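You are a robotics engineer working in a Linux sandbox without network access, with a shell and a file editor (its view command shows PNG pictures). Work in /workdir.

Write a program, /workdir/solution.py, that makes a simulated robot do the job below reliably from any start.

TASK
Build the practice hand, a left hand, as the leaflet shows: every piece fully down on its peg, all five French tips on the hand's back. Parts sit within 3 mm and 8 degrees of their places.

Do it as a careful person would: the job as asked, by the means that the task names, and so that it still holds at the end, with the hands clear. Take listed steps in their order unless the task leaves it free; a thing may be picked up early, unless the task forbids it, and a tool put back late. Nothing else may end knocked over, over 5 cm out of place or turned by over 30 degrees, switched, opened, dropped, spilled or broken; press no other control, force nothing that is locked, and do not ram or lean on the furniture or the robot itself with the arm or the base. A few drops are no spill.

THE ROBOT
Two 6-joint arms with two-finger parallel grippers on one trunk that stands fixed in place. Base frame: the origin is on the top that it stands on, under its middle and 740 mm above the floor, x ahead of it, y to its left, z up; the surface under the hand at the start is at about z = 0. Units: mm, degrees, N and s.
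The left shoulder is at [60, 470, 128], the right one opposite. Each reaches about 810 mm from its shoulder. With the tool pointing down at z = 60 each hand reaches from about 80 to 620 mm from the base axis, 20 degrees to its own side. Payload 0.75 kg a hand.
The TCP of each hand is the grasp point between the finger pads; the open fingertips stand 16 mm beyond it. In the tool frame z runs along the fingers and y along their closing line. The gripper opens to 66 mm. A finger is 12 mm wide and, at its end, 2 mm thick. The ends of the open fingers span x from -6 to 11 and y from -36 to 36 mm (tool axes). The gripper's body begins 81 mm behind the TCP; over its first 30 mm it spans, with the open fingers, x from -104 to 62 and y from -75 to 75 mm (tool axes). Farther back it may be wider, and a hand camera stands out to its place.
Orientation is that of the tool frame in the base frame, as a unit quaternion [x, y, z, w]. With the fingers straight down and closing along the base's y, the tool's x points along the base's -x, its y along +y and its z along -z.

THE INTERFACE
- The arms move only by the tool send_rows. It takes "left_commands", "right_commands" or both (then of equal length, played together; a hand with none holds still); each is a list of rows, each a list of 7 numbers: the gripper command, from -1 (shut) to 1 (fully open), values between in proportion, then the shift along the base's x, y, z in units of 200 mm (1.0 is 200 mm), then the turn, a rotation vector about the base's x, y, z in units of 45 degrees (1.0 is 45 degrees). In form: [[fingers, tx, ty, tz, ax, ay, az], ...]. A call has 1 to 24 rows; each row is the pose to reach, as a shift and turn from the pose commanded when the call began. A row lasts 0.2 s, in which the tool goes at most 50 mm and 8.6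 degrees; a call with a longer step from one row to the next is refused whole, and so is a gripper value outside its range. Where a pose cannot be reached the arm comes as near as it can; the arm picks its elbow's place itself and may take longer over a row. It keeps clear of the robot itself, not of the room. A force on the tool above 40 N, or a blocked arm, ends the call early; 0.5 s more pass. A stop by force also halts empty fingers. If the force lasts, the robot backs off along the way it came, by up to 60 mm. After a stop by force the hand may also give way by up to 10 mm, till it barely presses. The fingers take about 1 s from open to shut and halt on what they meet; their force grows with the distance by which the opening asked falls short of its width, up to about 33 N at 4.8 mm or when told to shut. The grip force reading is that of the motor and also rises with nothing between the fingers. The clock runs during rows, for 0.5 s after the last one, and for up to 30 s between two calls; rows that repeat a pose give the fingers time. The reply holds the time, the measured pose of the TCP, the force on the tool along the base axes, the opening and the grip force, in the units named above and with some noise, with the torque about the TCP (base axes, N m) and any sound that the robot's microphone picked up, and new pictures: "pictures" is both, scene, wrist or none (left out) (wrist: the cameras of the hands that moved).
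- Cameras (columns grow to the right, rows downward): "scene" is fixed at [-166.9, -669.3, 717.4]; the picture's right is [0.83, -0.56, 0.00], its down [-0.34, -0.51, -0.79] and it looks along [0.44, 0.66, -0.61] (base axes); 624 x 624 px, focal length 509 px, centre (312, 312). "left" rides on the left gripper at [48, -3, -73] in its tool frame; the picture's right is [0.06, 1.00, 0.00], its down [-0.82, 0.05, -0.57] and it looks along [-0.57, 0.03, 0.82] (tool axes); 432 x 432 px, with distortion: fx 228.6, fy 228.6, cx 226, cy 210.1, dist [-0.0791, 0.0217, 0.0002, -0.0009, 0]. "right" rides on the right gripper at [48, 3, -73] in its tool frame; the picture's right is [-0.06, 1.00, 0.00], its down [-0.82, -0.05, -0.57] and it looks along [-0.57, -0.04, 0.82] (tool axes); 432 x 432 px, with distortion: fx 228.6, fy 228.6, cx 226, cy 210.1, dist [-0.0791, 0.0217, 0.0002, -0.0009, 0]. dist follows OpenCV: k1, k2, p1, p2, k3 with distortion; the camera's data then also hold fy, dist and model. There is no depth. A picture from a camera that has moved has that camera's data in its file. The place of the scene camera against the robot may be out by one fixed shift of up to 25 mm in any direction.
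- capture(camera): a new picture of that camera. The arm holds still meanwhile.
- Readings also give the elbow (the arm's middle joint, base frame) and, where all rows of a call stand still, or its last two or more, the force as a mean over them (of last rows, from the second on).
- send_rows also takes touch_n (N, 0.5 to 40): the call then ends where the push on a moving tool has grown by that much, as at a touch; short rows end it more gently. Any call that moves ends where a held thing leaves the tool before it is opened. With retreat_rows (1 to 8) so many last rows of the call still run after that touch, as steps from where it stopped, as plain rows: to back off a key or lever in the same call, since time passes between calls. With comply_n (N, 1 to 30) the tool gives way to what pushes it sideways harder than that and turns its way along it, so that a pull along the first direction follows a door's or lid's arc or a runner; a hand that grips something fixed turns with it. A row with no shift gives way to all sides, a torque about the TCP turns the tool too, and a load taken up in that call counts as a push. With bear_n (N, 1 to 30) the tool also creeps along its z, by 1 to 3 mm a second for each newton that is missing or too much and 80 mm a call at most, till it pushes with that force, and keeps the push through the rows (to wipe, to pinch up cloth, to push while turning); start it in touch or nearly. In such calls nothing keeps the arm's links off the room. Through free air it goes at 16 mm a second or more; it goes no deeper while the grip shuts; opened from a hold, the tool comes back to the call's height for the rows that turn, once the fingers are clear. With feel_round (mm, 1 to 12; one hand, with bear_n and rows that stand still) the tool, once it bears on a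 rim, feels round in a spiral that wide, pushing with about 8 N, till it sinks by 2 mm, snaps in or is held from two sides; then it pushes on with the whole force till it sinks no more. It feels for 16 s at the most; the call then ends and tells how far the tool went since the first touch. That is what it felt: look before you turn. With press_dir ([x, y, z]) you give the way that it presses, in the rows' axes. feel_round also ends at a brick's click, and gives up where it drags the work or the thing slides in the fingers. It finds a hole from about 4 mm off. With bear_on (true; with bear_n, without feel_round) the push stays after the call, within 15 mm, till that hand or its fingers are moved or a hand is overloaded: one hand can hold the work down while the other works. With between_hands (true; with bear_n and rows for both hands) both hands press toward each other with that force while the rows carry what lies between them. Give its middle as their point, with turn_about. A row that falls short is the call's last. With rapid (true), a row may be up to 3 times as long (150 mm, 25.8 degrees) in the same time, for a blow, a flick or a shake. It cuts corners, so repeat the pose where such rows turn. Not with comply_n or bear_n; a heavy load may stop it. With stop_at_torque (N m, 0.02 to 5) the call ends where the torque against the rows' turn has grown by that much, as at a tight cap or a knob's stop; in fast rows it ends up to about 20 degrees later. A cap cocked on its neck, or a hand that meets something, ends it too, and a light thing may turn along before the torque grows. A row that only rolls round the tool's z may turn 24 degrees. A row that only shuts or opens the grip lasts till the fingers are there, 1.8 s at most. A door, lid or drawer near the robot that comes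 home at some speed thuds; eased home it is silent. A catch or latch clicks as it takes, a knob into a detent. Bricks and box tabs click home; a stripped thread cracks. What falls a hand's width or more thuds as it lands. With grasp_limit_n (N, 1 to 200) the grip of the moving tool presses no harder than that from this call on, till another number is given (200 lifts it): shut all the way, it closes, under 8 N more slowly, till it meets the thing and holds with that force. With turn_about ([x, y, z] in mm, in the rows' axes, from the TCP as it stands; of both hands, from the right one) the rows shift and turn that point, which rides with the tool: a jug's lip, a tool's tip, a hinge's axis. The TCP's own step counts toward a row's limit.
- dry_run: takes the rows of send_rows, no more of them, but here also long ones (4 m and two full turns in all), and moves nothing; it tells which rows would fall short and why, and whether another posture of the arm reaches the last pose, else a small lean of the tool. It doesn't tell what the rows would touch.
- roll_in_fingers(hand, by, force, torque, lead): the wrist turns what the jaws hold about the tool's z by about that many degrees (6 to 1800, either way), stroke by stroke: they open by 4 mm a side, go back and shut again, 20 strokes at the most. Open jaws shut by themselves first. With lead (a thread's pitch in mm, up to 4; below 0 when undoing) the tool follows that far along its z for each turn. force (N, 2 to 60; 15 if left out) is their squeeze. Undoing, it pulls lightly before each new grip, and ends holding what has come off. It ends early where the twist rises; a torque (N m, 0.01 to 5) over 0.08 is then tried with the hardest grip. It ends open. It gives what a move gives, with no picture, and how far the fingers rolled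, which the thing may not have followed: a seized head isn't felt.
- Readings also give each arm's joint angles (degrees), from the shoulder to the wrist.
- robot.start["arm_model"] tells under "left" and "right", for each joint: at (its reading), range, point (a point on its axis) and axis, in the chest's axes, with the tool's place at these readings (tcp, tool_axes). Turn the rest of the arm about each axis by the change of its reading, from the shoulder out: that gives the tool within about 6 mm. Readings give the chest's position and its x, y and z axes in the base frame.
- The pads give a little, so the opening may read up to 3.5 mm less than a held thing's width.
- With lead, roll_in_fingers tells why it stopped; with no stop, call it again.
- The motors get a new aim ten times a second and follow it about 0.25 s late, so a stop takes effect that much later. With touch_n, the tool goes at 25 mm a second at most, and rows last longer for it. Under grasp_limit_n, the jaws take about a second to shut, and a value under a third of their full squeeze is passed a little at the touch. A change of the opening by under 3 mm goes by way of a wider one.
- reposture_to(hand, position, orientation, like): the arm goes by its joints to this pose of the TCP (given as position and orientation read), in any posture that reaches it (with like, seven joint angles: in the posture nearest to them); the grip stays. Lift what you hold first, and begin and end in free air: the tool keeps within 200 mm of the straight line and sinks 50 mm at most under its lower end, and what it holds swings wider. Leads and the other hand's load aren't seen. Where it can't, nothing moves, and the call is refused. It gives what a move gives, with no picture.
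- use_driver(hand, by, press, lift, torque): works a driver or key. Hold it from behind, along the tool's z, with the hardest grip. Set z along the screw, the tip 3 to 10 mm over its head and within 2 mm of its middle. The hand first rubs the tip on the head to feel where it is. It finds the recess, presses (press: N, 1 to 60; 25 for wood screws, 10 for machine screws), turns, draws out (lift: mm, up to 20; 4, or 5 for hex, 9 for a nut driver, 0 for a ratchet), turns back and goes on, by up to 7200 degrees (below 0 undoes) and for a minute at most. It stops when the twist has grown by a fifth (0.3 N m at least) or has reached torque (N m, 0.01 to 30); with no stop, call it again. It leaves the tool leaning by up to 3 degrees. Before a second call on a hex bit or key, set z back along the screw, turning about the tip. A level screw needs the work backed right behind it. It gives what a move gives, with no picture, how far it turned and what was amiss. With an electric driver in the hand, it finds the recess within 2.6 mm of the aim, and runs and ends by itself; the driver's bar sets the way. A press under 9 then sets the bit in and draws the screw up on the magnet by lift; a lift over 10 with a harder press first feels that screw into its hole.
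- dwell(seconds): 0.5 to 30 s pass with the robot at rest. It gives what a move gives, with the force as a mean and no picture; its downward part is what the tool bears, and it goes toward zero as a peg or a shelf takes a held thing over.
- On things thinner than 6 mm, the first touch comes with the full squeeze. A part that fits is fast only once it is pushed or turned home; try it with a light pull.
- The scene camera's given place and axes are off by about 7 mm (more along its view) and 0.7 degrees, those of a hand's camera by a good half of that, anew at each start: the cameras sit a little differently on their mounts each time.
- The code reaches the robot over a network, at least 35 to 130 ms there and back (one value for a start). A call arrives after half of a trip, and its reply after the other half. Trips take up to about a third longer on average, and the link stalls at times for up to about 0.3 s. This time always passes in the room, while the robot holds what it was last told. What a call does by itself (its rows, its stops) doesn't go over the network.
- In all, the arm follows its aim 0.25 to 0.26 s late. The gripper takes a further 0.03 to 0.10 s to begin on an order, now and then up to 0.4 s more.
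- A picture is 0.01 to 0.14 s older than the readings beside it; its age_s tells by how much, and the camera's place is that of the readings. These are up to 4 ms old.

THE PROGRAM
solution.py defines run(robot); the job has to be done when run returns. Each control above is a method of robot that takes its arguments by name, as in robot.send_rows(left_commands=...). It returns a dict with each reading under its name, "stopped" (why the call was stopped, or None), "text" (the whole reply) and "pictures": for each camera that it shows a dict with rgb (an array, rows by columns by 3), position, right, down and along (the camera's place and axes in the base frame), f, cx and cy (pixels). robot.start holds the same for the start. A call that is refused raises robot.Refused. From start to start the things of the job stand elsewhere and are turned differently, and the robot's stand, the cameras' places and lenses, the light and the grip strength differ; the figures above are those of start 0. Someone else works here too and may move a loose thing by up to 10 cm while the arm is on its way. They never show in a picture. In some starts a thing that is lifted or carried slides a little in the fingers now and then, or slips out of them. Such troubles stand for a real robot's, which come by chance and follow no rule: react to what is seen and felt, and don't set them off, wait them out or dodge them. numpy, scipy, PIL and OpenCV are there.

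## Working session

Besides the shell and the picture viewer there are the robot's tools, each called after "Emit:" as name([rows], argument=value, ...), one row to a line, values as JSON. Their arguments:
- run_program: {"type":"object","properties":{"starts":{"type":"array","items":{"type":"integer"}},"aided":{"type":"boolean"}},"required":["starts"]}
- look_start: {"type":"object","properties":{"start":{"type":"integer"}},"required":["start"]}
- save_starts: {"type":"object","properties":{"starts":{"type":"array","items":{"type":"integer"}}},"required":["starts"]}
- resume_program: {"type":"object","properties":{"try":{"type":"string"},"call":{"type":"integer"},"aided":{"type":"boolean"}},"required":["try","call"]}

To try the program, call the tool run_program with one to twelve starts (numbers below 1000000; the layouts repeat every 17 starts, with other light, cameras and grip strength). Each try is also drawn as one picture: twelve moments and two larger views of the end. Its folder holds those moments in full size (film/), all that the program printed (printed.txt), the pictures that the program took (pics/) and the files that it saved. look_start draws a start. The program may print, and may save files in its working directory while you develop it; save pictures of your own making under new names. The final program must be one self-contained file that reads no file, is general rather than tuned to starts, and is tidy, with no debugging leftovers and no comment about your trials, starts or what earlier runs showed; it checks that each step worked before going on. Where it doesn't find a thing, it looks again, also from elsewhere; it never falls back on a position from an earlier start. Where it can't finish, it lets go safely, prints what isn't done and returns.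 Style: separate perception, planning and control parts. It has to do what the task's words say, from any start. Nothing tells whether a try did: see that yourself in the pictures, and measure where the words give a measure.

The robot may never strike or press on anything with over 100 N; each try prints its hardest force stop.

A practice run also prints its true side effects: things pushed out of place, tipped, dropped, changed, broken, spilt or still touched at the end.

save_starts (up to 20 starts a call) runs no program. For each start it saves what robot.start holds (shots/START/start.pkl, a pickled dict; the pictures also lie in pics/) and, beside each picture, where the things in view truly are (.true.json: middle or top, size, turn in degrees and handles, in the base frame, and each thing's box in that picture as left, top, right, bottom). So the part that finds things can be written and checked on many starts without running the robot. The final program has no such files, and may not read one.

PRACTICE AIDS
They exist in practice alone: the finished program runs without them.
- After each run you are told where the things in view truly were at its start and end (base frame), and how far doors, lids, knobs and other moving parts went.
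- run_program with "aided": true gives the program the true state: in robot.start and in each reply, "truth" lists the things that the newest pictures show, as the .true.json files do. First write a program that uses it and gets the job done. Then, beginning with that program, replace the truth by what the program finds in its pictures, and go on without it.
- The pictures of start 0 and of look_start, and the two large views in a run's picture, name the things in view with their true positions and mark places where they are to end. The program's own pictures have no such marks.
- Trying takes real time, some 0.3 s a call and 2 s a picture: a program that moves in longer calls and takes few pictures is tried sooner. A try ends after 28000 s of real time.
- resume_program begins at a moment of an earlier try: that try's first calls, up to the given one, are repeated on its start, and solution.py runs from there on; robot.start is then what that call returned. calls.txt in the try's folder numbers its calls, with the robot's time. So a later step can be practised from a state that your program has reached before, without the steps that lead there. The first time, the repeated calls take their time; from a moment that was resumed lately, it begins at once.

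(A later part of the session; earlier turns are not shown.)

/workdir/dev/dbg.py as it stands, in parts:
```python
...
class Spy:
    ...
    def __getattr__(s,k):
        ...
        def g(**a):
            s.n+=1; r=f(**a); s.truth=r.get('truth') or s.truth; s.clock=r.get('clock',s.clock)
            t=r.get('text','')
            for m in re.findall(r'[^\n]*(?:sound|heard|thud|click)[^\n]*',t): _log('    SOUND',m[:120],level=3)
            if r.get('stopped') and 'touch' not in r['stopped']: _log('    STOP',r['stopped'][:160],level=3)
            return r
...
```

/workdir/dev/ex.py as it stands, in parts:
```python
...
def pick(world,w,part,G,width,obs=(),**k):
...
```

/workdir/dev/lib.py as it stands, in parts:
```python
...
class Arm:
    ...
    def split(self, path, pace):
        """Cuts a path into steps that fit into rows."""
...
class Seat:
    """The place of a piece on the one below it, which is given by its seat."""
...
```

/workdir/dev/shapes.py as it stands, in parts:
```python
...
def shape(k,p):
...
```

View /workdir/runs/023_start1/film.png

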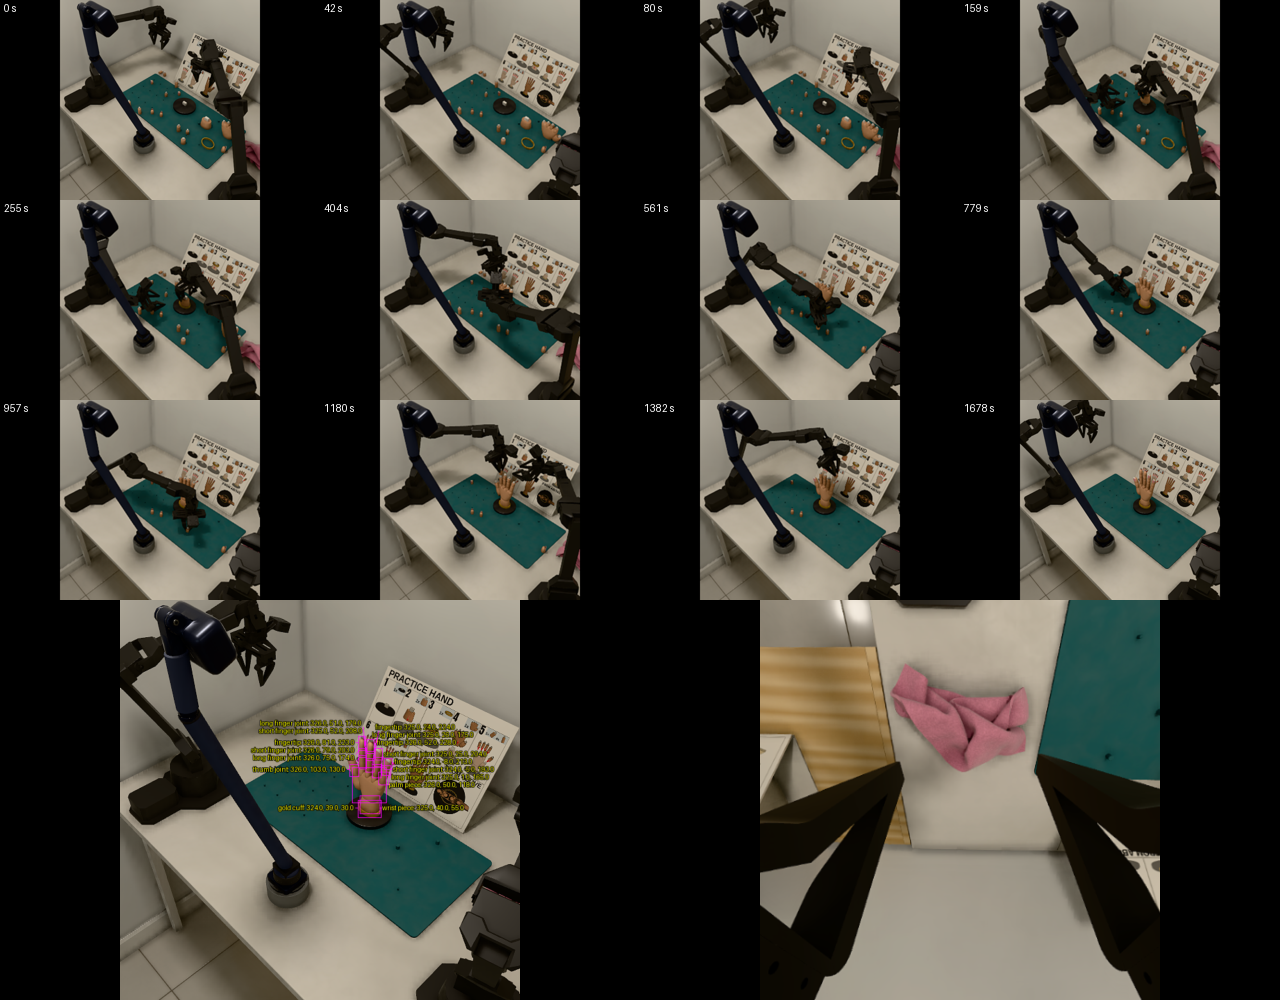

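```bash
cd /workdir; python dev/summ.py -b '023*'; grep -n "stand" src/f_finding.py
```

```text
023_start0 52 gates 2
  [1] wrist piece wrist piece  281 -155 29  right 0.4 seat g !STOP stopped in row 7 (right hand): the force on the tool changed by as much as was asked; the commanded pose  L(-0.1,-0.0,0.78)
  [12] cuff cuff  113 -170 11  right 0.9 seat g !STOP stopped in row 2 (right hand): the force on the tool changed by as much as was asked; the commanded pose  L(-0.2,-0.5,0.69)
  [23] palm palm  437 -290 14 False right 3.3 False !STOP stopped in row 10 (right hand): the held thing left the tool; the commanded pose is now the measured one !TROUBLE the right arm was stopped: stopped in row 10 (right hand): the held thing left the tool; the commanded
  [29]!NOPLAN palm [ 487. -347. 14.]
  [30]!NOPLAN palm [ 487. -347. 14.]
  [31]!NOPLAN palm [ 487. -347. 14.]
  [32]!NOPLAN palm [ 487. -347. 14.]
  [33]!NOPLAN palm [ 487. -347. 14.]
  [34]!NOPLAN palm [ 487. -347. 14.]
  [35]!NOPLAN palm [ 487. -347. 14.]
  [36]!NOPLAN palm [ 487. -347. 14.]
  [37]!NOPLAN palm [ 487. -347. 14.]
  [38]!NOPLAN palm [ 487. -347. 14.]
  [39]!NOPLAN palm [ 487. -347. 14.]
  [40]!NOPLAN palm [ 487. -347. 14.]
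  [41]!NOPLAN palm [ 487. -347. 14.]
  [42]!NOPLAN palm [ 487. -347. 14.]
  [43]!REVIEW 4 0.84 0.83
  [44]!NOPLAN palm [ 487. -347. 14.]
  [45]!NOPLAN palm [ 487. -347. 14.]
  [46]!NOPLAN palm [ 487. -347. 14.]
  [47]!NOPLAN palm [ 487. -347. 14.]
  [48]!NOPLAN palm [ 487. -347. 14.]
  [49]!NOPLAN palm [ 487. -347. 14.]
  [50]!NOPLAN palm [ 487. -347. 14.]
  [51]!NOPLAN palm [ 487. -347. 14.]
  [52]!NOPLAN palm [ 487. -347. 14.]
  [53]!NOPLAN palm [ 487. -347. 14.]
  [54]!NOPLAN palm [ 487. -347. 14.]
  [55]!NOPLAN palm [ 487. -347. 14.]
  [56]!NOPLAN palm [ 487. -347. 14.]
  [57]!NOPLAN palm [ 487. -347. 14.]
  [58]!NOPLAN palm [ 487. -347. 14.]
  [59]!NOPLAN palm [ 487. -347. 14.]
  [60]!REVIEW 4 0.85 0.83
  [61]!NOPLAN palm [ 487. -347. 14.]
  [62]!NOPLAN palm [ 487. -347. 14.]
  [63]!NOPLAN palm [ 487. -347. 14.]
  [64]!NOPLAN palm [ 487. -347. 14.]
  [65]!NOPLAN palm [ 487. -347. 14.]
  [66]!NOPLAN palm [ 487. -347. 14.]
  [67]!NOPLAN palm [ 487. -347. 14.]
  [68]!NOPLAN palm [ 487. -347. 14.]
  [69]!NOPLAN palm [ 487. -347. 14.]
  [70]!NOPLAN palm [ 486. -347. 14.]
  [71]!NOPLAN palm [ 486. -347. 14.]
  [72]!NOPLAN palm [ 487. -347. 14.]
  [73]!NOPLAN palm [ 487. -347. 14.]
  [74]!NOPLAN palm [ 487. -347. 14.]
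  [75]!NOPLAN palm [ 487. -347. 14.]
  [76]!NOPLAN palm [ 486. -347. 14.]
  [77]!REVIEW 4 0.85 0.84
023_start1 21 gates 18
  [1] wrist piece wrist piece  299 -126 29  right 0.4 seat !STOP stopped in row 1 (right hand): the force on the tool changed by as much as was asked; the commanded pose  g !STOP stopped in row 6 (right hand): the force on the tool changed by as much as was asked; the commanded pose  L(-0.0,-0.5,0.73)
  [12] cuff cuff  216 -205 11  right 1.2 seat !STOP stopped in row 1 (right hand): the force on the tool changed by as much as was asked; the commanded pose  g !STOP stopped in row 1 (right hand): the force on the tool changed by as much as was asked; the commanded pose  L(0.2,-0.8,0.76)
  [23] palm palm  324 -249 51  right 1.1 seat g !STOP stopped in row 6 (right hand): the force on the tool changed by as much as was asked; the commanded pose  L(-0.4,0.4,0.80)
  [45] little long long 414 190 26  left 1.0 seat !STOP stopped in row 2 (left hand): the force on the tool changed by as much as was asked; the commanded pose n !STOP stopped in row 1 (left hand): the force on the tool changed by as much as was asked; the commanded pose n g !STOP stopped in row 4 (left hand): the force on the tool changed by as much as was asked; the commanded pose n !STOP stopped in row 3 (left hand): the force on the tool changed by as much as was asked; the commanded pose n !STOP stopped in row 3 (left hand): the force on the tool changed by as much as was asked; the commanded pose n !STOP stopped in row 2 (left hand): the force on the tool changed by as much as was asked; the commanded pose n !STOP stopped in row 2 (left hand): the force on the tool changed by as much as was asked; the commanded pose n !STOP stopped in row 2 (left hand): the force on the tool changed by as much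 as was asked; the commanded pose n !STOP stopped in row 1 (left hand): the force on the tool changed by as much as was asked; the commanded pose n g !STOP stopped in row 3 (left hand): the force on the tool changed by as much as was asked; the commanded pose n L(0.0,-1.2,0.88)
  [58] ring long long 177 -53 26  left 0.6 seat !STOP stopped in row 1 (left hand): the force on the tool changed by as much as was asked; the commanded pose n !STOP stopped in row 1 (left hand): the force on the tool changed by as much as was asked; the commanded pose n !STOP stopped in row 2 (left hand): the force on the tool changed by as much as was asked; the commanded pose n !STOP stopped in row 1 (left hand): the force on the tool changed by as much as was asked; the commanded pose n !STOP stopped in row 2 (left hand): the force on the tool changed by as much as was asked; the commanded pose n !STOP stopped in row 2 (left hand): the force on the tool changed by as much as was asked; the commanded pose n !STOP stopped in row 1 (left hand): the force on the tool changed by as much as was asked; the commanded pose n g !STOP stopped in row 5 (left hand): the force on the tool changed by as much as was asked; the commanded pose n L(-0.2,-0.7,0.85)
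  [80] index long long 119 173 26  left 0.4 seat g L(-0.6,-0.0,0.85) !short joint None -4 982 0.67
  [91] little short short 314 173 19  left 1.7 seat !STOP stopped in row 1 (left hand): the force on the tool changed by as much as was asked; the commanded pose n g !STOP stopped in row 3 (left hand): the force on the tool changed by as much as was asked; the commanded pose n !STOP stopped in row 3 (left hand): the force on the tool changed by as much as was asked; the commanded pose n L(-0.3,-0.7,0.82) !short joint None 28 767 0.68 !short joint 90 224 702 0.40 !short joint 90 404 662 0.34
  [102] ring short short 444 317 13  left 0.9 seat !STOP stopped in row 1 (left hand): the force on the tool changed by as much as was asked; the commanded pose n !STOP stopped in row 1 (left hand): the force on the tool changed by as much as was asked; the commanded pose n g !STOP stopped in row 3 (left hand): the force on the tool changed by as much as was asked; the commanded pose n !STOP stopped in row 4 (left hand): the force on the tool changed by as much as was asked; the commanded pose n !STOP stopped in row 4 (left hand): the force on the tool changed by as much as was asked; the commanded pose n L(-0.2,-1.7,0.80) !short joint None 48 979 0.68
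  [113] middle short short 196 -95 19  left 0.6 seat !STOP stopped in row 1 (left hand): the force on the tool changed by as much as was asked; the commanded pose n !STOP stopped in row 1 (left hand): the force on the tool changed by as much as was asked; the commanded pose n g L(-0.6,0.2,0.85) !short joint 90 0 1250 0.86 !short joint 90 184 1160 0.63
  [124] index short short 446 354 8 False left 0.4 False !STOP stopped in row 2 (left hand): the force on the tool changed by as much as was asked; the commanded pose n D(0.4,-0.1,0.2,0.2,0.1) !short joint 60 320 1494 0.90
  [130] index short short 134 32 14 False right 2.8  !STOP stopped in row 2 (right hand): the force on the tool changed by as much as was asked; the commanded pose  D(0.1,0.8,-0.5,-0.3,0.8) !short joint None 140 1058 0.76
  [147] thumb tip thumb tip  238 -279 21  right 1.0  !STOP stopped in row 2 (right hand): the force on the tool changed by as much as was asked; the commanded pose  D(0.0,0.3,-0.4,0.3,-0.4)
  [153] thumb tip thumb tip 164 -79 21  left 0.7 seat !STOP stopped in row 2 (left hand): the force on the tool changed by as much as was asked; the commanded pose n !STOP stopped in row 4 (left hand): the force on the tool changed by as much as was asked; the commanded pose n g L(-0.7,-1.0,0.72)
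  [164] little fingertip fingertip 373 130 18  left 1.8 seat !STOP stopped in row 2 (left hand): the force on the tool changed by as much as was asked; the commanded pose n !STOP stopped in row 1 (left hand): the force on the tool changed by as much as was asked; the commanded pose n g L(-0.3,-0.2,0.70)
  [186] middle fingertip fingertip 167 128 19  left 0.6 seat g !STOP stopped in row 5 (left hand): the force on the tool changed by as much as was asked; the commanded pose n L(0.0,1.5,0.69)
  [197] index fingertip fingertip 331 311 19  left 0.8 seat g !STOP stopped in row 4 (left hand): the force on the tool changed by as much as was asked; the commanded pose n !STOP stopped in row 1 (left hand): the force on the tool changed by as much as was asked; the commanded pose n L(0.2,0.1,0.60)
  [208]!REVIEW 4 0.73 0.94 0.84 0.86 0.68 0.85 0.78 0.71 0.83 0.91 0.92 0.89 0.82 0.84 0.83 0.68 0.69
023_start13 26 gates 59
  [1] wrist piece wrist piece  307 -127 30  right 0.5 seat !STOP stopped in row 1 (right hand): the force on the tool changed by as much as was asked; the commanded pose  !STOP stopped in row 1 (right hand): the force on the tool changed by as much as was asked; the commanded pose  g !STOP stopped in row 6 (right hand): the force on the tool changed by as much as was asked; the commanded pose  L(0.1,-0.1,0.81)
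  [12] cuff cuff  172 -265 11  right 0.9 seat g !STOP stopped in row 2 (right hand): the force on the tool changed by as much as was asked; the commanded pose  L(0.6,-0.7,0.70)
  [23] palm palm  406 -299 52  right 1.0 seat !TROUBLE the palm sits badly in the jaws [378. -14. 165.] !short [ -0. 7. -4. -13. -4. -8.] [ 83. 3. 113. 0. 58. 6.] clock: 350.7 !short [ -0. 7. -4. -13. -5. -8.] [ 83. 3. 113. 0. 58. 6.] clock: 351.5 !STOP stopped in row 2 (right hand): the force on the tool changed by as much as was asked; the commanded pose  D(-0.1,-1.2,-0.6,-0.0,0.4)
  [30] palm palm  406 -301 52  right 1.0 seat !STOP stopped in row 1 (right hand): the force on the tool changed by as much as was asked; the commanded pose  !STOP stopped in row 1 (right hand): the force on the tool changed by as much as was asked; the commanded pose  !STOP stopped in row 1 (right hand): the force on the tool changed by as much as was asked; the commanded pose  !STOP stopped in row 1 (right hand): the force on the tool changed by as much as was asked; the commanded pose  !STOP stopped in row 1 (right hand): the force on the tool changed by as much as was asked; the commanded pose  g !STOP stopped in row 3 (right hand): the force on the tool changed by as much as was asked; the commanded pose  L(-0.1,0.0,0.77)
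  [42] thumb thumb 136 120 11 False left 2.4  !STOP stopped in row 2 (left hand): the force on the tool changed by as much as was asked; the commanded pose n D(-0.3,-0.0,-0.0,1.8,-0.4) !short joint 90 252 1010 0.29
  [48] thumb thumb 129 74 17  left 0.6 seat g !STOP stopped in row 5 (left hand): the force on the tool changed by as much as was asked; the commanded pose n L(-0.2,0.2,0.91)
  [59] little long long 460 268 27  left 2.2 seat !STOP stopped in row 1 (left hand): the force on the tool changed by as much as was asked; the commanded pose n g L(0.3,1.0,0.84)
  [70] ring long long 201 94 27  right 0.5 seat g !STOP stopped in row 5 (right hand): the force on the tool changed by as much as was asked; the commanded pose  !STOP stopped in row 3 (right hand): the force on the tool changed by as much as was asked; the commanded pose  L(-0.6,0.1,0.79)
  [81] middle long long 229 212 27  left 1.2 seat !STOP stopped in row 2 (left hand): the force on the tool changed by as much as was asked; the commanded pose n g !STOP stopped in row 5 (left hand): the force on the tool changed by as much as was asked; the commanded pose n L(-0.4,-0.3,0.89)
  [92] index long long 206 268 27  left 0.8 seat g !STOP stopped in row 5 (left hand): the force on the tool changed by as much as was asked; the commanded pose n L(-0.3,-0.6,0.83) !short joint None 104 1145 0.89
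  [103] little short short 238 3 20  right 0.6 seat !STOP stopped in row 2 (right hand): the force on the tool changed by as much as was asked; the commanded pose  !STOP stopped in row 1 (right hand): the force on the tool changed by as much as was asked; the commanded pose  g !STOP stopped in row 3 (right hand): the force on the tool changed by as much as was asked; the commanded pose  !STOP stopped in row 4 (right hand): the force on the tool changed by as much as was asked; the commanded pose  g !STOP stopped in row 5 (right hand): the force on the tool changed by as much as was asked; the commanded pose  !STOP stopped in row 4 (right hand): the force on the tool changed by as much as was asked; the commanded pose  g !STOP stopped in row 5 (right hand): the force on the tool changed by as much as was asked; the commanded pose  !STOP stopped in row 3 (right hand): the force on the tool changed by as much as was asked; the commanded pose  !STOP stopped in row 3 (right hand): the force on the tool changed by as much as was asked; the commanded pose  L(-0.2,1.8,0.73) !short joint None 8 1220 0.88
  [118] ring short short 195 50 19  right 1.1 seat g L(0.0,0.0,0.79) !short joint None 60 767 0.84
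  [129] middle short short 411 79 19  left 2.2 seat !STOP stopped in row 2 (left hand): the force on the tool changed by as much as was asked; the commanded pose n !STOP stopped in row 1 (left hand): the force on the tool changed by as much as was asked; the commanded pose n !STOP stopped in row 1 (left hand): the force on the tool changed by as much as was asked; the commanded pose n !STOP stopped in row 1 (left hand): the force on the tool changed by as much as was asked; the commanded pose n !STOP stopped in row 1 (left hand): the force on the tool changed by as much as was asked; the commanded pose n g !STOP stopped in row 4 (left hand): the force on the tool changed by as much as was asked; the commanded pose n !STOP stopped in row 2 (left hand): the force on the tool changed by as much as was asked; the commanded pose n !STOP stopped in row 1 (left hand): the force on the tool changed by as much as was asked; the commanded pose n g !STOP stopped in row 4 (left hand): the force on the tool changed by as much as was asked; the commanded pose n !STOP stopped in row 3 (left hand): the force on the tool changed by as much as was asked; the commanded pose n !STOP stopped in row 2 (left hand): the force on the tool changed by as much as was asked; the commanded pose n L(-0.1,-0.6,0.82) !short joint None 32 779 0.83
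  [142] index short short 274 364 13  left 1.3 seat !STOP stopped in row 2 (left hand): the force on the tool changed by as much as was asked; the commanded pose n !STOP stopped in row 2 (left hand): the force on the tool changed by as much as was asked; the commanded pose n !STOP stopped in row 1 (left hand): the force on the tool changed by as much as was asked; the commanded pose n !STOP stopped in row 1 (left hand): the force on the tool changed by as much as was asked; the commanded pose n !STOP stopped in row 1 (left hand): the force on the tool changed by as much as was asked; the commanded pose n g !STOP stopped in row 3 (left hand): the force on the tool changed by as much as was asked; the commanded pose n !STOP stopped in row 1 (left hand): the force on the tool changed by as much as was asked; the commanded pose n !STOP stopped in row 1 (left hand): the force on the tool changed by as much as was asked; the commanded pose n g L(-0.6,-0.0,0.88)
< truncated lines 88-193 >
...ed; the commanded pose n !TROUBLE the thumb tip does not go on [375. 124. 177.] !no way [ 44. 23. 63. 3. 96. 134.] [79. 28. 89. -7. 34. 1.] [34, -68] !no way [ 44. 23. 63. 3. 96. 134.] [79. 28. 89. -7. 34. 1.] [34, -68] !STOP stopped in row 14 (left hand): the force on the tool passed its limit at 40 N (the readings are from afte !SOUND heard: thud !SOUND heard: thud !short joint 90 208 726 0.28
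  [208] thumb tip thumb tip  308 -143 16 False right 3.9  !STOP stopped in row 2 (right hand): the force on the tool changed by as much as was asked; the commanded pose  D(-0.9,1.0,-0.2,1.2,-0.1)
  [214] thumb tip thumb tip 183 -79 21  left 0.6 seat !STOP stopped in row 3 (left hand): the force on the tool changed by as much as was asked; the commanded pose n !STOP stopped in row 3 (left hand): the force on the tool changed by as much as was asked; the commanded pose n !STOP stopped in row 3 (left hand): the force on the tool changed by as much as was asked; the commanded pose n !STOP stopped in row 3 (left hand): the force on the tool changed by as much as was asked; the commanded pose n !TROUBLE the jaws did not get round the thumb tip [180. -67. 60.]
  [217] thumb tip thumb tip 183 -79 22  left 0.6 seat !STOP stopped in row 3 (left hand): the force on the tool changed by as much as was asked; the commanded pose n !STOP stopped in row 4 (left hand): the force on the tool changed by as much as was asked; the commanded pose n !STOP stopped in row 3 (left hand): the force on the tool changed by as much as was asked; the commanded pose n !STOP stopped in row 3 (left hand): the force on the tool changed by as much as was asked; the commanded pose n !TROUBLE the jaws did not get round the thumb tip [182. -64. 62.]
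  [220] thumb tip thumb tip 183 -79 22  left 0.6 seat !STOP stopped in row 3 (left hand): the force on the tool changed by as much as was asked; the commanded pose n !STOP stopped in row 3 (left hand): the force on the tool changed by as much as was asked; the commanded pose n !STOP stopped in row 5 (left hand): the force on the tool changed by as much as was asked; the commanded pose n !STOP stopped in row 3 (left hand): the force on the tool changed by as much as was asked; the commanded pose n !TROUBLE the jaws did not get round the thumb tip [183. -68. 57.]
  [223] thumb tip thumb tip 183 -79 22  left 0.6 seat !STOP stopped in row 3 (left hand): the force on the tool changed by as much as was asked; the commanded pose n !STOP stopped in row 3 (left hand): the force on the tool changed by as much as was asked; the commanded pose n g !SOUND heard: thud L(0.0,0.0,0.01) !TROUBLE the thumb tip did not stay on [371. 126. 203.] !short joint 0 92 555 0.80 !short joint 60 68 494 0.51 !short joint 120 92 1513 0.87
  [238] little fingertip fingertip 467 358 19  left 2.2 seat !STOP stopped in row 2 (left hand): the force on the tool changed by as much as was asked; the commanded pose n !STOP stopped in row 2 (left hand): the force on the tool changed by as much as was asked; the commanded pose n !STOP stopped in row 2 (left hand): the force on the tool changed by as much as was asked; the commanded pose n !STOP stopped in row 2 (left hand): the force on the tool changed by as much as was asked; the commanded pose n !STOP stopped in row 1 (left hand): the force on the tool changed by as much as was asked; the commanded pose n g !STOP stopped in row 3 (left hand): the force on the tool changed by as much as was asked; the commanded pose n !STOP stopped in row 5 (left hand): the force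 on the tool changed by as much as was asked; the commanded pose n !STOP stopped in row 4 (left hand): the force on the tool changed by as much as was asked; the commanded pose n g !STOP stopped in row 2 (left hand): the force on the tool changed by as much as was asked; the commanded pose n !STOP stopped in row 2 (left hand): the force on the tool changed by as much as was asked; the commanded pose n !STOP stopped in row 1 (left hand): the force on the tool changed by as much as was asked; the commanded pose n g !STOP stopped in row 2 (left hand): the force on the tool changed by as much as was asked; the commanded pose n !STOP stopped in row 2 (left hand): the force on the tool changed by as much as was asked; the commanded pose n !STOP stopped in row 1 (left hand): the force on the tool changed by as much as was asked; the commanded pose n !STOP stopped in row 1 (left hand): the force on the tool changed by as much as was asked; the commanded pose n !STOP stopped in row 1 (left hand): the force on the tool changed by as much as was asked; the commanded pose n g !STOP stopped in row 2 (left hand): the force on the tool changed by as much as was asked; the commanded pose n !STOP stopped in row 4 (left hand): the force on the tool changed by as much as was asked; the commanded pose n !STOP stopped in row 4 (left hand): the force on the tool changed by as much as was asked; the commanded pose n !STOP stopped in row 1 (left hand): the force on the tool changed by as much as was asked; the commanded pose n !STOP stopped in row 1 (left hand): the force on the tool changed by as much as was asked; the commanded pose n !STOP stopped in row 1 (left hand): the force on the tool changed by as much as was asked; the commanded pose n !STOP stopped in row 1 (left hand): the force on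 the tool changed by as much as was asked; the commanded pose n g !STOP stopped in row 2 (left hand): the force on the tool changed by as much as was asked; the commanded pose n !STOP stopped in row 3 (left hand): the force on the tool changed by as much as was asked; the commanded pose n !TROUBLE a pose is out of reach [372. -7. 242.] !STOP stopped in row 2 (left hand): the force on the tool changed by as much as was asked; the commanded pose n D(0.2,-0.6,2.5,-0.3,-0.0)
  [255] little fingertip fingertip 216 -5 19  right 0.8 seat !TROUBLE the fingertip is no longer there [210. -21. 70.]
  [258] little fingertip fingertip 318 282 19  left 2.2 seat g !STOP stopped in row 4 (left hand): the force on the tool changed by as much as was asked; the commanded pose n !SOUND heard: thud !STOP stopped in row 4 (left hand): the force on the tool changed by as much as was asked; the commanded pose n !STOP stopped in row 5 (left hand): the force on the tool changed by as much as was asked; the commanded pose n !STOP stopped in row 1 (left hand): the force on the tool changed by as much as was asked; the commanded pose n g !STOP stopped in row 3 (left hand): the force on the tool changed by as much as was asked; the commanded pose n !STOP stopped in row 1 (left hand): the force on the tool changed by as much as was asked; the commanded pose n !STOP stopped in row 1 (left hand): the force on the tool changed by as much as was asked; the commanded pose n !STOP stopped in row 1 (left hand): the force on the tool changed by as much as was asked; the commanded pose n g !STOP stopped in row 3 (left hand): the force on the tool changed by as much as was asked; the commanded pose n !STOP stopped in row 4 (left hand): the force on the tool changed by as much as was asked; the commanded pose n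 !STOP stopped in row 5 (left hand): the force on the tool changed by as much as was asked; the commanded pose n !STOP stopped in row 1 (left hand): the force on the tool changed by as much as was asked; the commanded pose n !STOP stopped in row 1 (left hand): the force on the tool changed by as much as was asked; the commanded pose n !STOP stopped in row 1 (left hand): the force on the tool changed by as much as was asked; the commanded pose n g !STOP stopped in row 4 (left hand): the force on the tool changed by as much as was asked; the commanded pose n !STOP stopped in row 4 (left hand): the force on the tool changed by as much as was asked; the commanded pose n !STOP stopped in row 4 (left hand): the force on the tool changed by as much as was asked; the commanded pose n !STOP stopped in row 1 (left hand): the force on the tool changed by as much as was asked; the commanded pose n g !STOP stopped in row 3 (left hand): the force on the tool changed by as much as was asked; the commanded pose n !STOP stopped in row 1 (left hand): the force on the tool changed by as much as was asked; the commanded pose n !STOP stopped in row 1 (left hand): the force on the tool changed by as much as was asked; the commanded pose n g !STOP stopped in row 3 (left hand): the force on the tool changed by as much as was asked; the commanded pose n !STOP stopped in row 5 (left hand): the force on the tool changed by as much as was asked; the commanded pose n g !STOP stopped in row 3 (left hand): the force on the tool changed by as much as was asked; the commanded pose n g !STOP stopped in row 3 (left hand): the force on the tool changed by as much as was asked; the commanded pose n !STOP stopped in row 4 (left hand): the force on the tool changed by as much as was asked; the commanded pose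 n !STOP stopped in row 5 (left hand): the force on the tool changed by as much as was asked; the commanded pose n !STOP stopped in row 1 (left hand): the force on the tool changed by as much as was asked; the commanded pose n g !STOP stopped in row 4 (left hand): the force on the tool changed by as much as was asked; the commanded pose n !STOP stopped in row 1 (left hand): the force on the tool changed by as much as was asked; the commanded pose n !STOP stopped in row 1 (left hand): the force on the tool changed by as much as was asked; the commanded pose n g !STOP stopped in row 4 (left hand): the force on the tool changed by as much as was asked; the commanded pose n !TROUBLE the fingertip does not go on [371. 1. 244.] !STOP stopped in row 2 (left hand): the force on the tool changed by as much as was asked; the commanded pose n D(-0.1,-0.8,0.7,-0.3,-0.3)
  [286] little fingertip fingertip 184 80 19  left 2.3 seat g !STOP stopped in row 4 (left hand): the force on the tool changed by as much as was asked; the commanded pose n !STOP stopped in row 5 (left hand): the force on the tool changed by as much as was asked; the commanded pose n !STOP stopped in row 4 (left hand): the force on the tool changed by as much as was asked; the commanded pose n !STOP stopped in row 1 (left hand): the force on the tool changed by as much as was asked; the commanded pose n g !STOP stopped in row 3 (left hand): the force on the tool changed by as much as was asked; the commanded pose n g !STOP stopped in row 4 (left hand): the force on the tool changed by as much as was asked; the commanded pose n !STOP stopped in row 1 (left hand): the force on the tool changed by as much as was asked; the commanded pose n !STOP stopped in row 1 (left hand): the force on the tool changed by as much as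 was asked; the commanded pose n g !STOP stopped in row 3 (left hand): the force on the tool changed by as much as was asked; the commanded pose n !STOP stopped in row 4 (left hand): the force on the tool changed by as much as was asked; the commanded pose n !STOP stopped in row 4 (left hand): the force on the tool changed by as much as was asked; the commanded pose n !STOP stopped in row 1 (left hand): the force on the tool changed by as much as was asked; the commanded pose n g g !STOP stopped in row 4 (left hand): the force on the tool changed by as much as was asked; the commanded pose n !STOP stopped in row 4 (left hand): the force on the tool changed by as much as was asked; the commanded pose n !SOUND heard: thud !STOP stopped in row 1 (left hand): the force on the tool changed by as much as was asked; the commanded pose n !STOP stopped in row 1 (left hand): the force on the tool changed by as much as was asked; the commanded pose n !STOP stopped in row 1 (left hand): the force on the tool changed by as much as was asked; the commanded pose n !STOP stopped in row 1 (left hand): the force on the tool changed by as much as was asked; the commanded pose n g !STOP stopped in row 4 (left hand): the force on the tool changed by as much as was asked; the commanded pose n !STOP stopped in row 3 (left hand): the force on the tool changed by as much as was asked; the commanded pose n !STOP stopped in row 5 (left hand): the force on the tool changed by as much as was asked; the commanded pose n !STOP stopped in row 2 (left hand): the force on the tool changed by as much as was asked; the commanded pose n !STOP stopped in row 1 (left hand): the force on the tool changed by as much as was asked; the commanded pose n !STOP stopped in row 1 (left hand): the force on the tool changed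 by as much as was asked; the commanded pose n g !STOP stopped in row 2 (left hand): the force on the tool changed by as much as was asked; the commanded pose n !STOP stopped in row 2 (left hand): the force on the tool changed by as much as was asked; the commanded pose n !STOP stopped in row 1 (left hand): the force on the tool changed by as much as was asked; the commanded pose n !STOP stopped in row 1 (left hand): the force on the tool changed by as much as was asked; the commanded pose n !STOP stopped in row 1 (left hand): the force on the tool changed by as much as was asked; the commanded pose n g !STOP stopped in row 3 (left hand): the force on the tool changed by as much as was asked; the commanded pose n !STOP stopped in row 5 (left hand): the force on the tool changed by as much as was asked; the commanded pose n !STOP stopped in row 3 (left hand): the force on the tool changed by as much as was asked; the commanded pose n !STOP stopped in row 1 (left hand): the force on the tool changed by as much as was asked; the commanded pose n g !STOP stopped in row 2 (left hand): the force on the tool changed by as much as was asked; the commanded pose n !STOP stopped in row 4 (left hand): the force on the tool changed by as much as was asked; the commanded pose n !STOP stopped in row 5 (left hand): the force on the tool changed by as much as was asked; the commanded pose n !TROUBLE the fingertip does not go on [369. -0. 236.] !SOUND heard: thud D(0.1,-0.1,0.4,0.4,-0.1)
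  [313]!BUG Traceback (most recent call last):
15:    """Adds the board and the stand where the scene camera shows them."""
27:    world.stand = world.add("stand", world.board, shift(60, 0, BOARD_TOP) @ turn(2, -90 * DEG), spread(8, 0, 0, 4))
137:    """A piece's pose on the floor with its middle over the origin: standing, or lying on the side that the roll gives."""
194:    """For each kind: the best guess that it stands, and the best that it lies either way round."""
```

```bash
cd /workdir
sed -i "s/if r.get('stopped') and 'touch' not in r\['stopped'\]: _log('    STOP',r\['stopped'\]\[:160\],level=3)/if r.get('stopped'): _log('    TOUCH' if 'as much as was asked' in r['stopped'] else '    STOP',r['stopped'][:160],level=3)/" dev/dbg.py
cat > dev/summ.py <<'E'
import sys,re,glob
brief='-b' in sys.argv
for d in [d for f in sys.argv[1:] if f[0]!='-' for d in sorted(glob.glob(f'/workdir/runs/{f}'))]:
    out=[]; cur=['']
    for l in open(f'{d}/full.txt'):
        if not l.startswith('['): continue
        n,l=l.split(' ',1); w=l.split()
        if not w: continue
        if 'as much as was asked' in l or w[0]=='TOUCH': continue
        if w[0]=='MOVE': cur=[n+' '+re.sub(r"[\[\]'(),]|finger's | joint|True",'',' '.join(w[1:])).replace('. ',' ')]; out.append(cur)
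        elif w[0]=='gate': cur.append('g' if brief else 'g(%s)'%','.join(w[1:3]+w[6:7]))
        elif w[0]=='felt' and not brief: cur.append('f(%s)'%','.join(w[1:4]))
        elif w[0]=='left': cur.append('L(%s)'%','.join(w[3:4]+w[6:8]))
        elif w[0]=='hold' and max(abs(float(v)) for v in w[1:])>6: cur.append('H(%s)'%','.join(w[1:]))
        elif w[0]=='down': cur.append('D' if brief and max(abs(float(v)) for v in w[1:6])<2.5 else 'D(%s)'%','.join(w[1:6]))
        elif w[0] in('no','gone:','TROUBLE','TROUBLE2','STOP','SOUND') or w[0]=='short' and w[1]!='joint': cur.append('!'+re.sub(r'stopped in row|the | +(?= )','',' '.join(w))[:80])
        elif w[0] in('BUG','NOPLAN','REVIEW'):
            t=' '.join(w)[:130]
            if w[0]=='REVIEW' and brief: t='REVIEW %s n=%d min %s'%(w[1],len(w)-2,min(w[2:] or ['-']))
            if not(out and w[0]=='NOPLAN' and 'NOPLAN' in out[-1][0]): out.append([n+'!'+t])
    print(d[14:],len(out),'gates',sum(x=='g' or x[:2]=='g(' for c in out for x in c[1:]))
    for c in out:
        if not brief or '!' in ''.join(c) or 'H(' in ''.join(c) or 'D(' in ''.join(c) or len(c)>5: print(' ',' '.join(c).replace('g g g g g','5g')[:420])
E
python dev/summ.py -b '023*'
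```

```text
023_start0 9 gates 2
  [23] palm palm  437 -290 14 False right 3.3 False !STOP  10 (right hand): held thing left tool; commanded pose is now measured one !TROUBLE right arm was stopped:  10 (right hand): held thing left tool; commanded
  [29]!NOPLAN palm [ 487. -347. 14.]
  [43]!REVIEW 4 n=2 min 0.83
  [44]!NOPLAN palm [ 487. -347. 14.]
  [60]!REVIEW 4 n=2 min 0.83
  [61]!NOPLAN palm [ 487. -347. 14.]
  [77]!REVIEW 4 n=2 min 0.84
023_start1 21 gates 18
  [208]!REVIEW 4 n=17 min 0.68
023_start13 26 gates 59
  [23] palm palm  406 -299 52  right 1.0 seat !TROUBLE palm sits badly in jaws [378. -14. 165.] !short [ -0. 7. -4. -13. -4. -8.] [ 83. 3. 113. 0. 58. 6.] clock: 350.7 !short [ -0. 7. -4. -13. -5. -8.] [ 83. 3. 113. 0. 58. 6.] clock: 351.5 D
  [155] thumb tip thumb tip  187 -196 21  left 2.7 seat !TROUBLE jaws did not get round thumb tip [ 192. -189. 36.]
  [158] thumb tip thumb tip  187 -196 21  left 2.7 seat !TROUBLE jaws did not get round thumb tip [ 195. -177. 44.]
  [174] little fingertip fingertip  219 -123 19  right 1.0 seat 5g 5g !TROUBLE fingertip does not go on [382. -67. 245.] D
  [202] little fingertip fingertip 187 80 19  right 0.6 seat !TROUBLE fingertip sits badly in jaws [378. -67. 251.] D
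  [218] little fingertip fingertip 207 -4 19  right 0.5 seat 5g 5g !TROUBLE fingertip does not go on [380. -68. 242.] D
  [246] little fingertip fingertip 116 99 13  right 0.6 seat 5g 5g !TROUBLE fingertip does not go on [382. -64. 244.] D !TROUBLE2 a move was refused: row 1 steps farther than a row can; nothing moved
  [274] little fingertip fingertip  95 312 12  left 2.4 seat 5g g g g g L(-0.2,0.8,0.62)
  [322]!BUG Traceback (most recent call last):
023_start14 29 gates 18
  [86] index long long 266 390 21  left 0.4 seat H(-2.4,0.1,0.6,-0.5,0.5,8.8) g L(-0.8,-0.3,0.79)
  [108] ring short short 190 168 19  right 1.1 seat !TROUBLE jaws did not get round short joint [189. 159. 54.]
  [111] ring short short 190 168 19  right 1.1 seat !TROUBLE jaws did not get round short joint [191. 155. 58.]
  [120] ring short short 165 -79 14 False right 0.5 False H(-1.1,0.4,-0.0,-10.0,-2.1,-0.3) D
  [251]!REVIEW 4 n=17 min 0.64
023_start15 20 gates 18
  [1] wrist piece wrist piece 156 -9 30  left 0.6 seat !STOP  10 (left hand): held thing left tool; commanded pose is now measured one !TROUBLE left arm was stopped:  10 (left hand): held thing left tool; commanded p
  [7] wrist piece wrist piece 191 1 30  left 0.5 seat !TROUBLE wrist piece is no longer there [199. -4. 82.]
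  [199]!REVIEW 4 n=17 min 0.61
023_start4 21 gates 18
  [45] little long long  462 -119 27  right 0.7 seat !TROUBLE jaws did not get round long joint [ 454. -127. 62.]
  [205]!REVIEW 4 n=17 min 0.59
023_start5 21 gates 20
  [138] index short short 339 353 13  left 0.6 seat H(-1.5,0.1,2.2,-0.7,-1.2,6.2) g L(0.2,-2.0,0.91)
  [212]!REVIEW 4 n=17 min 0.58
023_start8 27 gates 61
  [139] thumb tip thumb tip  246 -146 22  left 2.1 seat 5g 5g !TROUBLE thumb tip does not go on [370. 129. 178.] D
  [167] thumb tip thumb tip 140 -78 10 False right 3.1  !TROUBLE thumb tip sits badly in jaws [197. -79. 53.] D
  [174] thumb tip thumb tip  261 -189 22  left 1.3 seat !TROUBLE jaws did not get round thumb tip [ 264. -172. 47.]
  [177] thumb tip thumb tip  261 -188 22  left 1.2 seat !TROUBLE jaws did not get round thumb tip [ 261. -182. 39.]
  [180] thumb tip thumb tip  262 -188 22  left 1.2 seat 5g 5g !TROUBLE thumb tip does not go on [375. 124. 177.] !no way [ 44. 23. 63. 3. 96. 134.] [79. 28. 89. -7. 34. 1.] [34, -68] !no way [ 44. 23. 63. 3. 96. 134.] [79. 28. 89. -7. 34. 1.] [34, -68] !STOP  14 (left hand): force on tool passed its limit at 40 N (readings are from  !SOUND heard: thud !SOUND heard: thud
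  [214] thumb tip thumb tip 183 -79 21  left 0.6 seat !TROUBLE jaws did not get round thumb tip [180. -67. 60.]
  [217] thumb tip thumb tip 183 -79 22  left 0.6 seat !TROUBLE jaws did not get round thumb tip [182. -64. 62.]
  [220] thumb tip thumb tip 183 -79 22  left 0.6 seat !TROUBLE jaws did not get round thumb tip [183. -68. 57.]
  [223] thumb tip thumb tip 183 -79 22  left 0.6 seat g !SOUND heard: thud L(0.0,0.0,0.01) !TROUBLE thumb tip did not stay on [371. 126. 203.]
  [238] little fingertip fingertip 467 358 19  left 2.2 seat 5g !TROUBLE a pose is out of reach [372. -7. 242.] D(0.2,-0.6,2.5,-0.3,-0.0)
  [255] little fingertip fingertip 216 -5 19  right 0.8 seat !TROUBLE fingertip is no longer there [210. -21. 70.]
  [258] little fingertip fingertip 318 282 19  left 2.2 seat g !SOUND heard: thud 5g g g g g !TROUBLE fingertip does not go on [371. 1. 244.] D
  [286] little fingertip fingertip 184 80 19  left 2.3 seat 5g g !SOUND heard: thud g g g g !TROUBLE fingertip does not go on [369. -0. 236.] !SOUND heard: thud D
  [313]!BUG Traceback (most recent call last):
```

```bash
cd /workdir; cat > dev/seg.sh <<'E'
#!/bin/bash
# seg.sh run from to : log lines between two picture counts
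awk -v a=$2 -v b=$3 '{n=substr($1,2)+0} /^\[/ && n>=a && n<=b' /workdir/runs/$1/full.txt | grep -v -e INCH -e STATE | sed -e 's/ STOP.*as much as was asked.*/ T/' -e 's/ TOUCH.*/ T/' -e 's/  */ /g' | awk '{k=$1; $1=""; if(k!=p){printf "\n%s",k; p=k}; printf "%s |",$0}' | cut -c1-${4:-330}; echo
E
chmod +x dev/seg.sh; dev/seg.sh 023_start13 174 192
```

```text
[174] MOVE little fingertip fingertip [ 219. -123. 19.] True right 1.0 seat |
[175] seen 0.76 | 0.65 -2.16 24.8 | 0.71 2.51 11.1 | -0.63 0.42 4.3 | 0.02 0.32 1.9 |
[176] seen 0.75 | -0.24 0.30 13.7 | -0.63 1.51 6.2 | 0.20 0.32 1.7 | 0.50 -1.20 0.2 | 0.07 -1.17 0.1 | -0.90 0.26 -0.3 | grasp -0.9 0.3 -0.3 0.1 0.1 0.0 | width 13.9 of 15.8 |
[177] seen 0.67 | held 0.67 |
[178] hold 1.0 -0.2 -0.8 2.4 -0.5 3.8 | held 0.59 |
[179] askew 0.7 -1.7 -1.0 38.3 -1.6 -0.2 0.9 | askew 0.7 -1.7 -1.0 38.3 -1.6 -0.2 0.9 | -1.72 -0.98 15.3 | T | 1.25 -0.28 9.3 | T | 0.63 -0.48 6.6 |
[180] seen 0.51 0.84 | seen 0.8 -1.9 30.4 -1.7 0.2 0.2 0.05 | 0.75 -1.86 15.4 | 0.37 -1.90 14.0 | -1.53 -1.44 4.9 | -1.94 -1.50 1.7 | -0.58 0.00 0.9 |
[181] seen 0.52 0.65 | seen -0.4 0.1 15.6 -0.8 1.3 -0.2 0.10 | -0.40 0.07 2.1 | 0.04 -0.45 1.6 | gate 0.0 -0.4 15.1 -1.0 1.1 -0.2 True | T | felt 1.2 -0.2 10.7 -1.1 0.9 -0.4 True |
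[182] seen 0.45 0.64 | seen 1.4 -0.3 10.9 -1.2 0.9 -0.9 0.09 | 0.19 -0.57 2.5 | 1.30 -1.73 2.9 | -0.36 0.26 1.7 |
[183] seen 0.51 0.79 | seen -0.5 0.4 16.7 -1.1 0.7 -0.8 0.11 | -0.47 0.38 3.2 | -0.19 -0.54 1.4 | gate -0.2 -0.5 14.9 -1.3 0.6 -1.0 True | T | felt -0.5 -0.0 11.1 -1.1 0.6 -1.1 True | T | felt -0.6 0.3 11.2 -0.9 0.6 -1.1 True |
[184] seen 0.42 0.69 | seen -0.3 0.3 11.0 -1.1 0.7 -1.1 0.09 | -0.22 0.84 6.3 | 0.89 -1.70 1.7 | -0.33 -0.21 0.1 |
[185] seen 0.48 0.61 | seen -0.4 -0.1 14.5 -1.1 1.0 -1.4 0.10 | -0.44 -0.05 1.0 | gate -0.4 -0.1 14.5 -1.1 1.0 -1.4 True | T | felt -1.6 0.8 12.0 -0.9 1.1 -1.6 True |
[186] seen 0.45 0.74 | seen -1.9 1.4 12.7 -0.4 1.7 -2.3 0.10 | -1.55 0.96 -5.6 | -0.03 0.27 1.2 | askew 3.6 -0.0 0.3 22.2 -1.0 1.3 -2.4 | askew 0.6 -3.6 -6.5 36.9 -1.4 -0.5 0.0 | -3.59 -6.50 21.9 | T | -2.21 -3.67 22.6 | T | -2.29 -4.08 19.8 |
[187] seen 0.54 0.87 | seen -3.2 -2.7 34.9 -0.7 -0.6 0.3 0.09 | -3.24 -2.67 21.4 | T | -1.76 -1.90 18.8 | T | -2.00 -2.75 16.1 | gate -2.0 -2.8 29.6 -0.6 -0.6 0.0 True | T | felt -0.7 -3.7 29.1 -0.8 -1.0 0.1 True | T | felt -2.1 -2.4 10.4 0.1 -0.4 -0.8 True |
[188] seen 0.42 0.64 | seen -2.1 -2.6 10.9 -0.4 -0.8 -0.3 0.07 | -1.34 -1.51 5.6 | T | -0.84 -2.62 2.4 | -2.23 -0.94 2.3 | -0.09 -2.72 2.5 | T | -1.57 -0.57 -0.1 |
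[189] seen 0.50 0.59 | seen -1.1 -1.8 15.5 -0.6 -0.6 0.0 0.09 | -1.09 -1.81 2.0 | -1.05 -1.61 2.1 | 0.05 -1.19 1.8 | 0.33 -0.57 -0.5 | gate 0.3 -0.6 13.0 -0.5 -0.5 -0.0 True | T | felt 1.2 -1.2 10.5 -0.7 -0.8 -0.1 True |
[190] seen 0.46 0.66 | seen 1.2 -1.3 10.9 -0.5 -0.8 -0.4 0.13 | 0.91 -1.75 5.8 | 0.84 -2.56 3.5 | -2.33 0.46 0.9 | -1.03 -0.85 0.6 | 0.79 -0.92 -0.0 | -0.85 1.63 -2.0 | T | -0.33 1.34 -2.0 | -0.65 1.61 -2.1 | -0.33 1.24 -2.0 | T | 0.13 -0.73 -4.1 |
[191] seen 0.48 0.69 | seen 0.9 -0.6 10.8 -0.3 -0.4 -0.4 0.14 | -0.01 -0.63 -2.7 | T | 0.18 -0.64 -3.2 | -0.48 -0.24 -3.1 | T | -1.55 1.00 -2.3 | gate -1.6 1.0 11.2 0.0 -0.0 -0.3 True | T | felt -1.6 0.3 10.7 -0.2 -0.1 -0.3 True |
[192] seen 0.42 0.69 | seen -0.8 0.2 10.8 -0.5 -0.2 -0.1 0.07 | 1.56 0.92 6.3 | T | 0.18 -0.35 0.4 |
```

```bash
cd /workdir; cat > dev/pick.py <<'E'
import sys,cv2,numpy as np
# pick.py run n1 n2 ... [-s scale] [-c cols] : stacks overlays into /tmp/p.jpg
a=sys.argv[1:]; s=1.0; c=1
if '-s' in a: i=a.index('-s'); s=float(a[i+1]); del a[i:i+2]
if '-c' in a: i=a.index('-c'); c=int(a[i+1]); del a[i:i+2]
ims=[]
for n in a[1:]:
    im=cv2.imread(f'/workdir/runs/{a[0]}/v{int(n):03d}.jpg'); im=cv2.resize(im,None,fx=s,fy=s,interpolation=cv2.INTER_AREA); cv2.putText(im,n,(5,22),0,.8,(0,255,255),2); ims.append(im)
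h=max(i.shape[0] for i in ims); w=max(i.shape[1] for i in ims)
ims=[cv2.copyMakeBorder(i,0,h-i.shape[0],0,w-i.shape[1],0) for i in ims]
while len(ims)%c: ims.append(np.zeros_like(ims[0]))
cv2.imwrite('/tmp/p.jpg',np.vstack([np.hstack(ims[i:i+c]) for i in range(0,len(ims),c)]))
E
python dev/pick.py 023_start13 181 185
```

```text
(no output)
```

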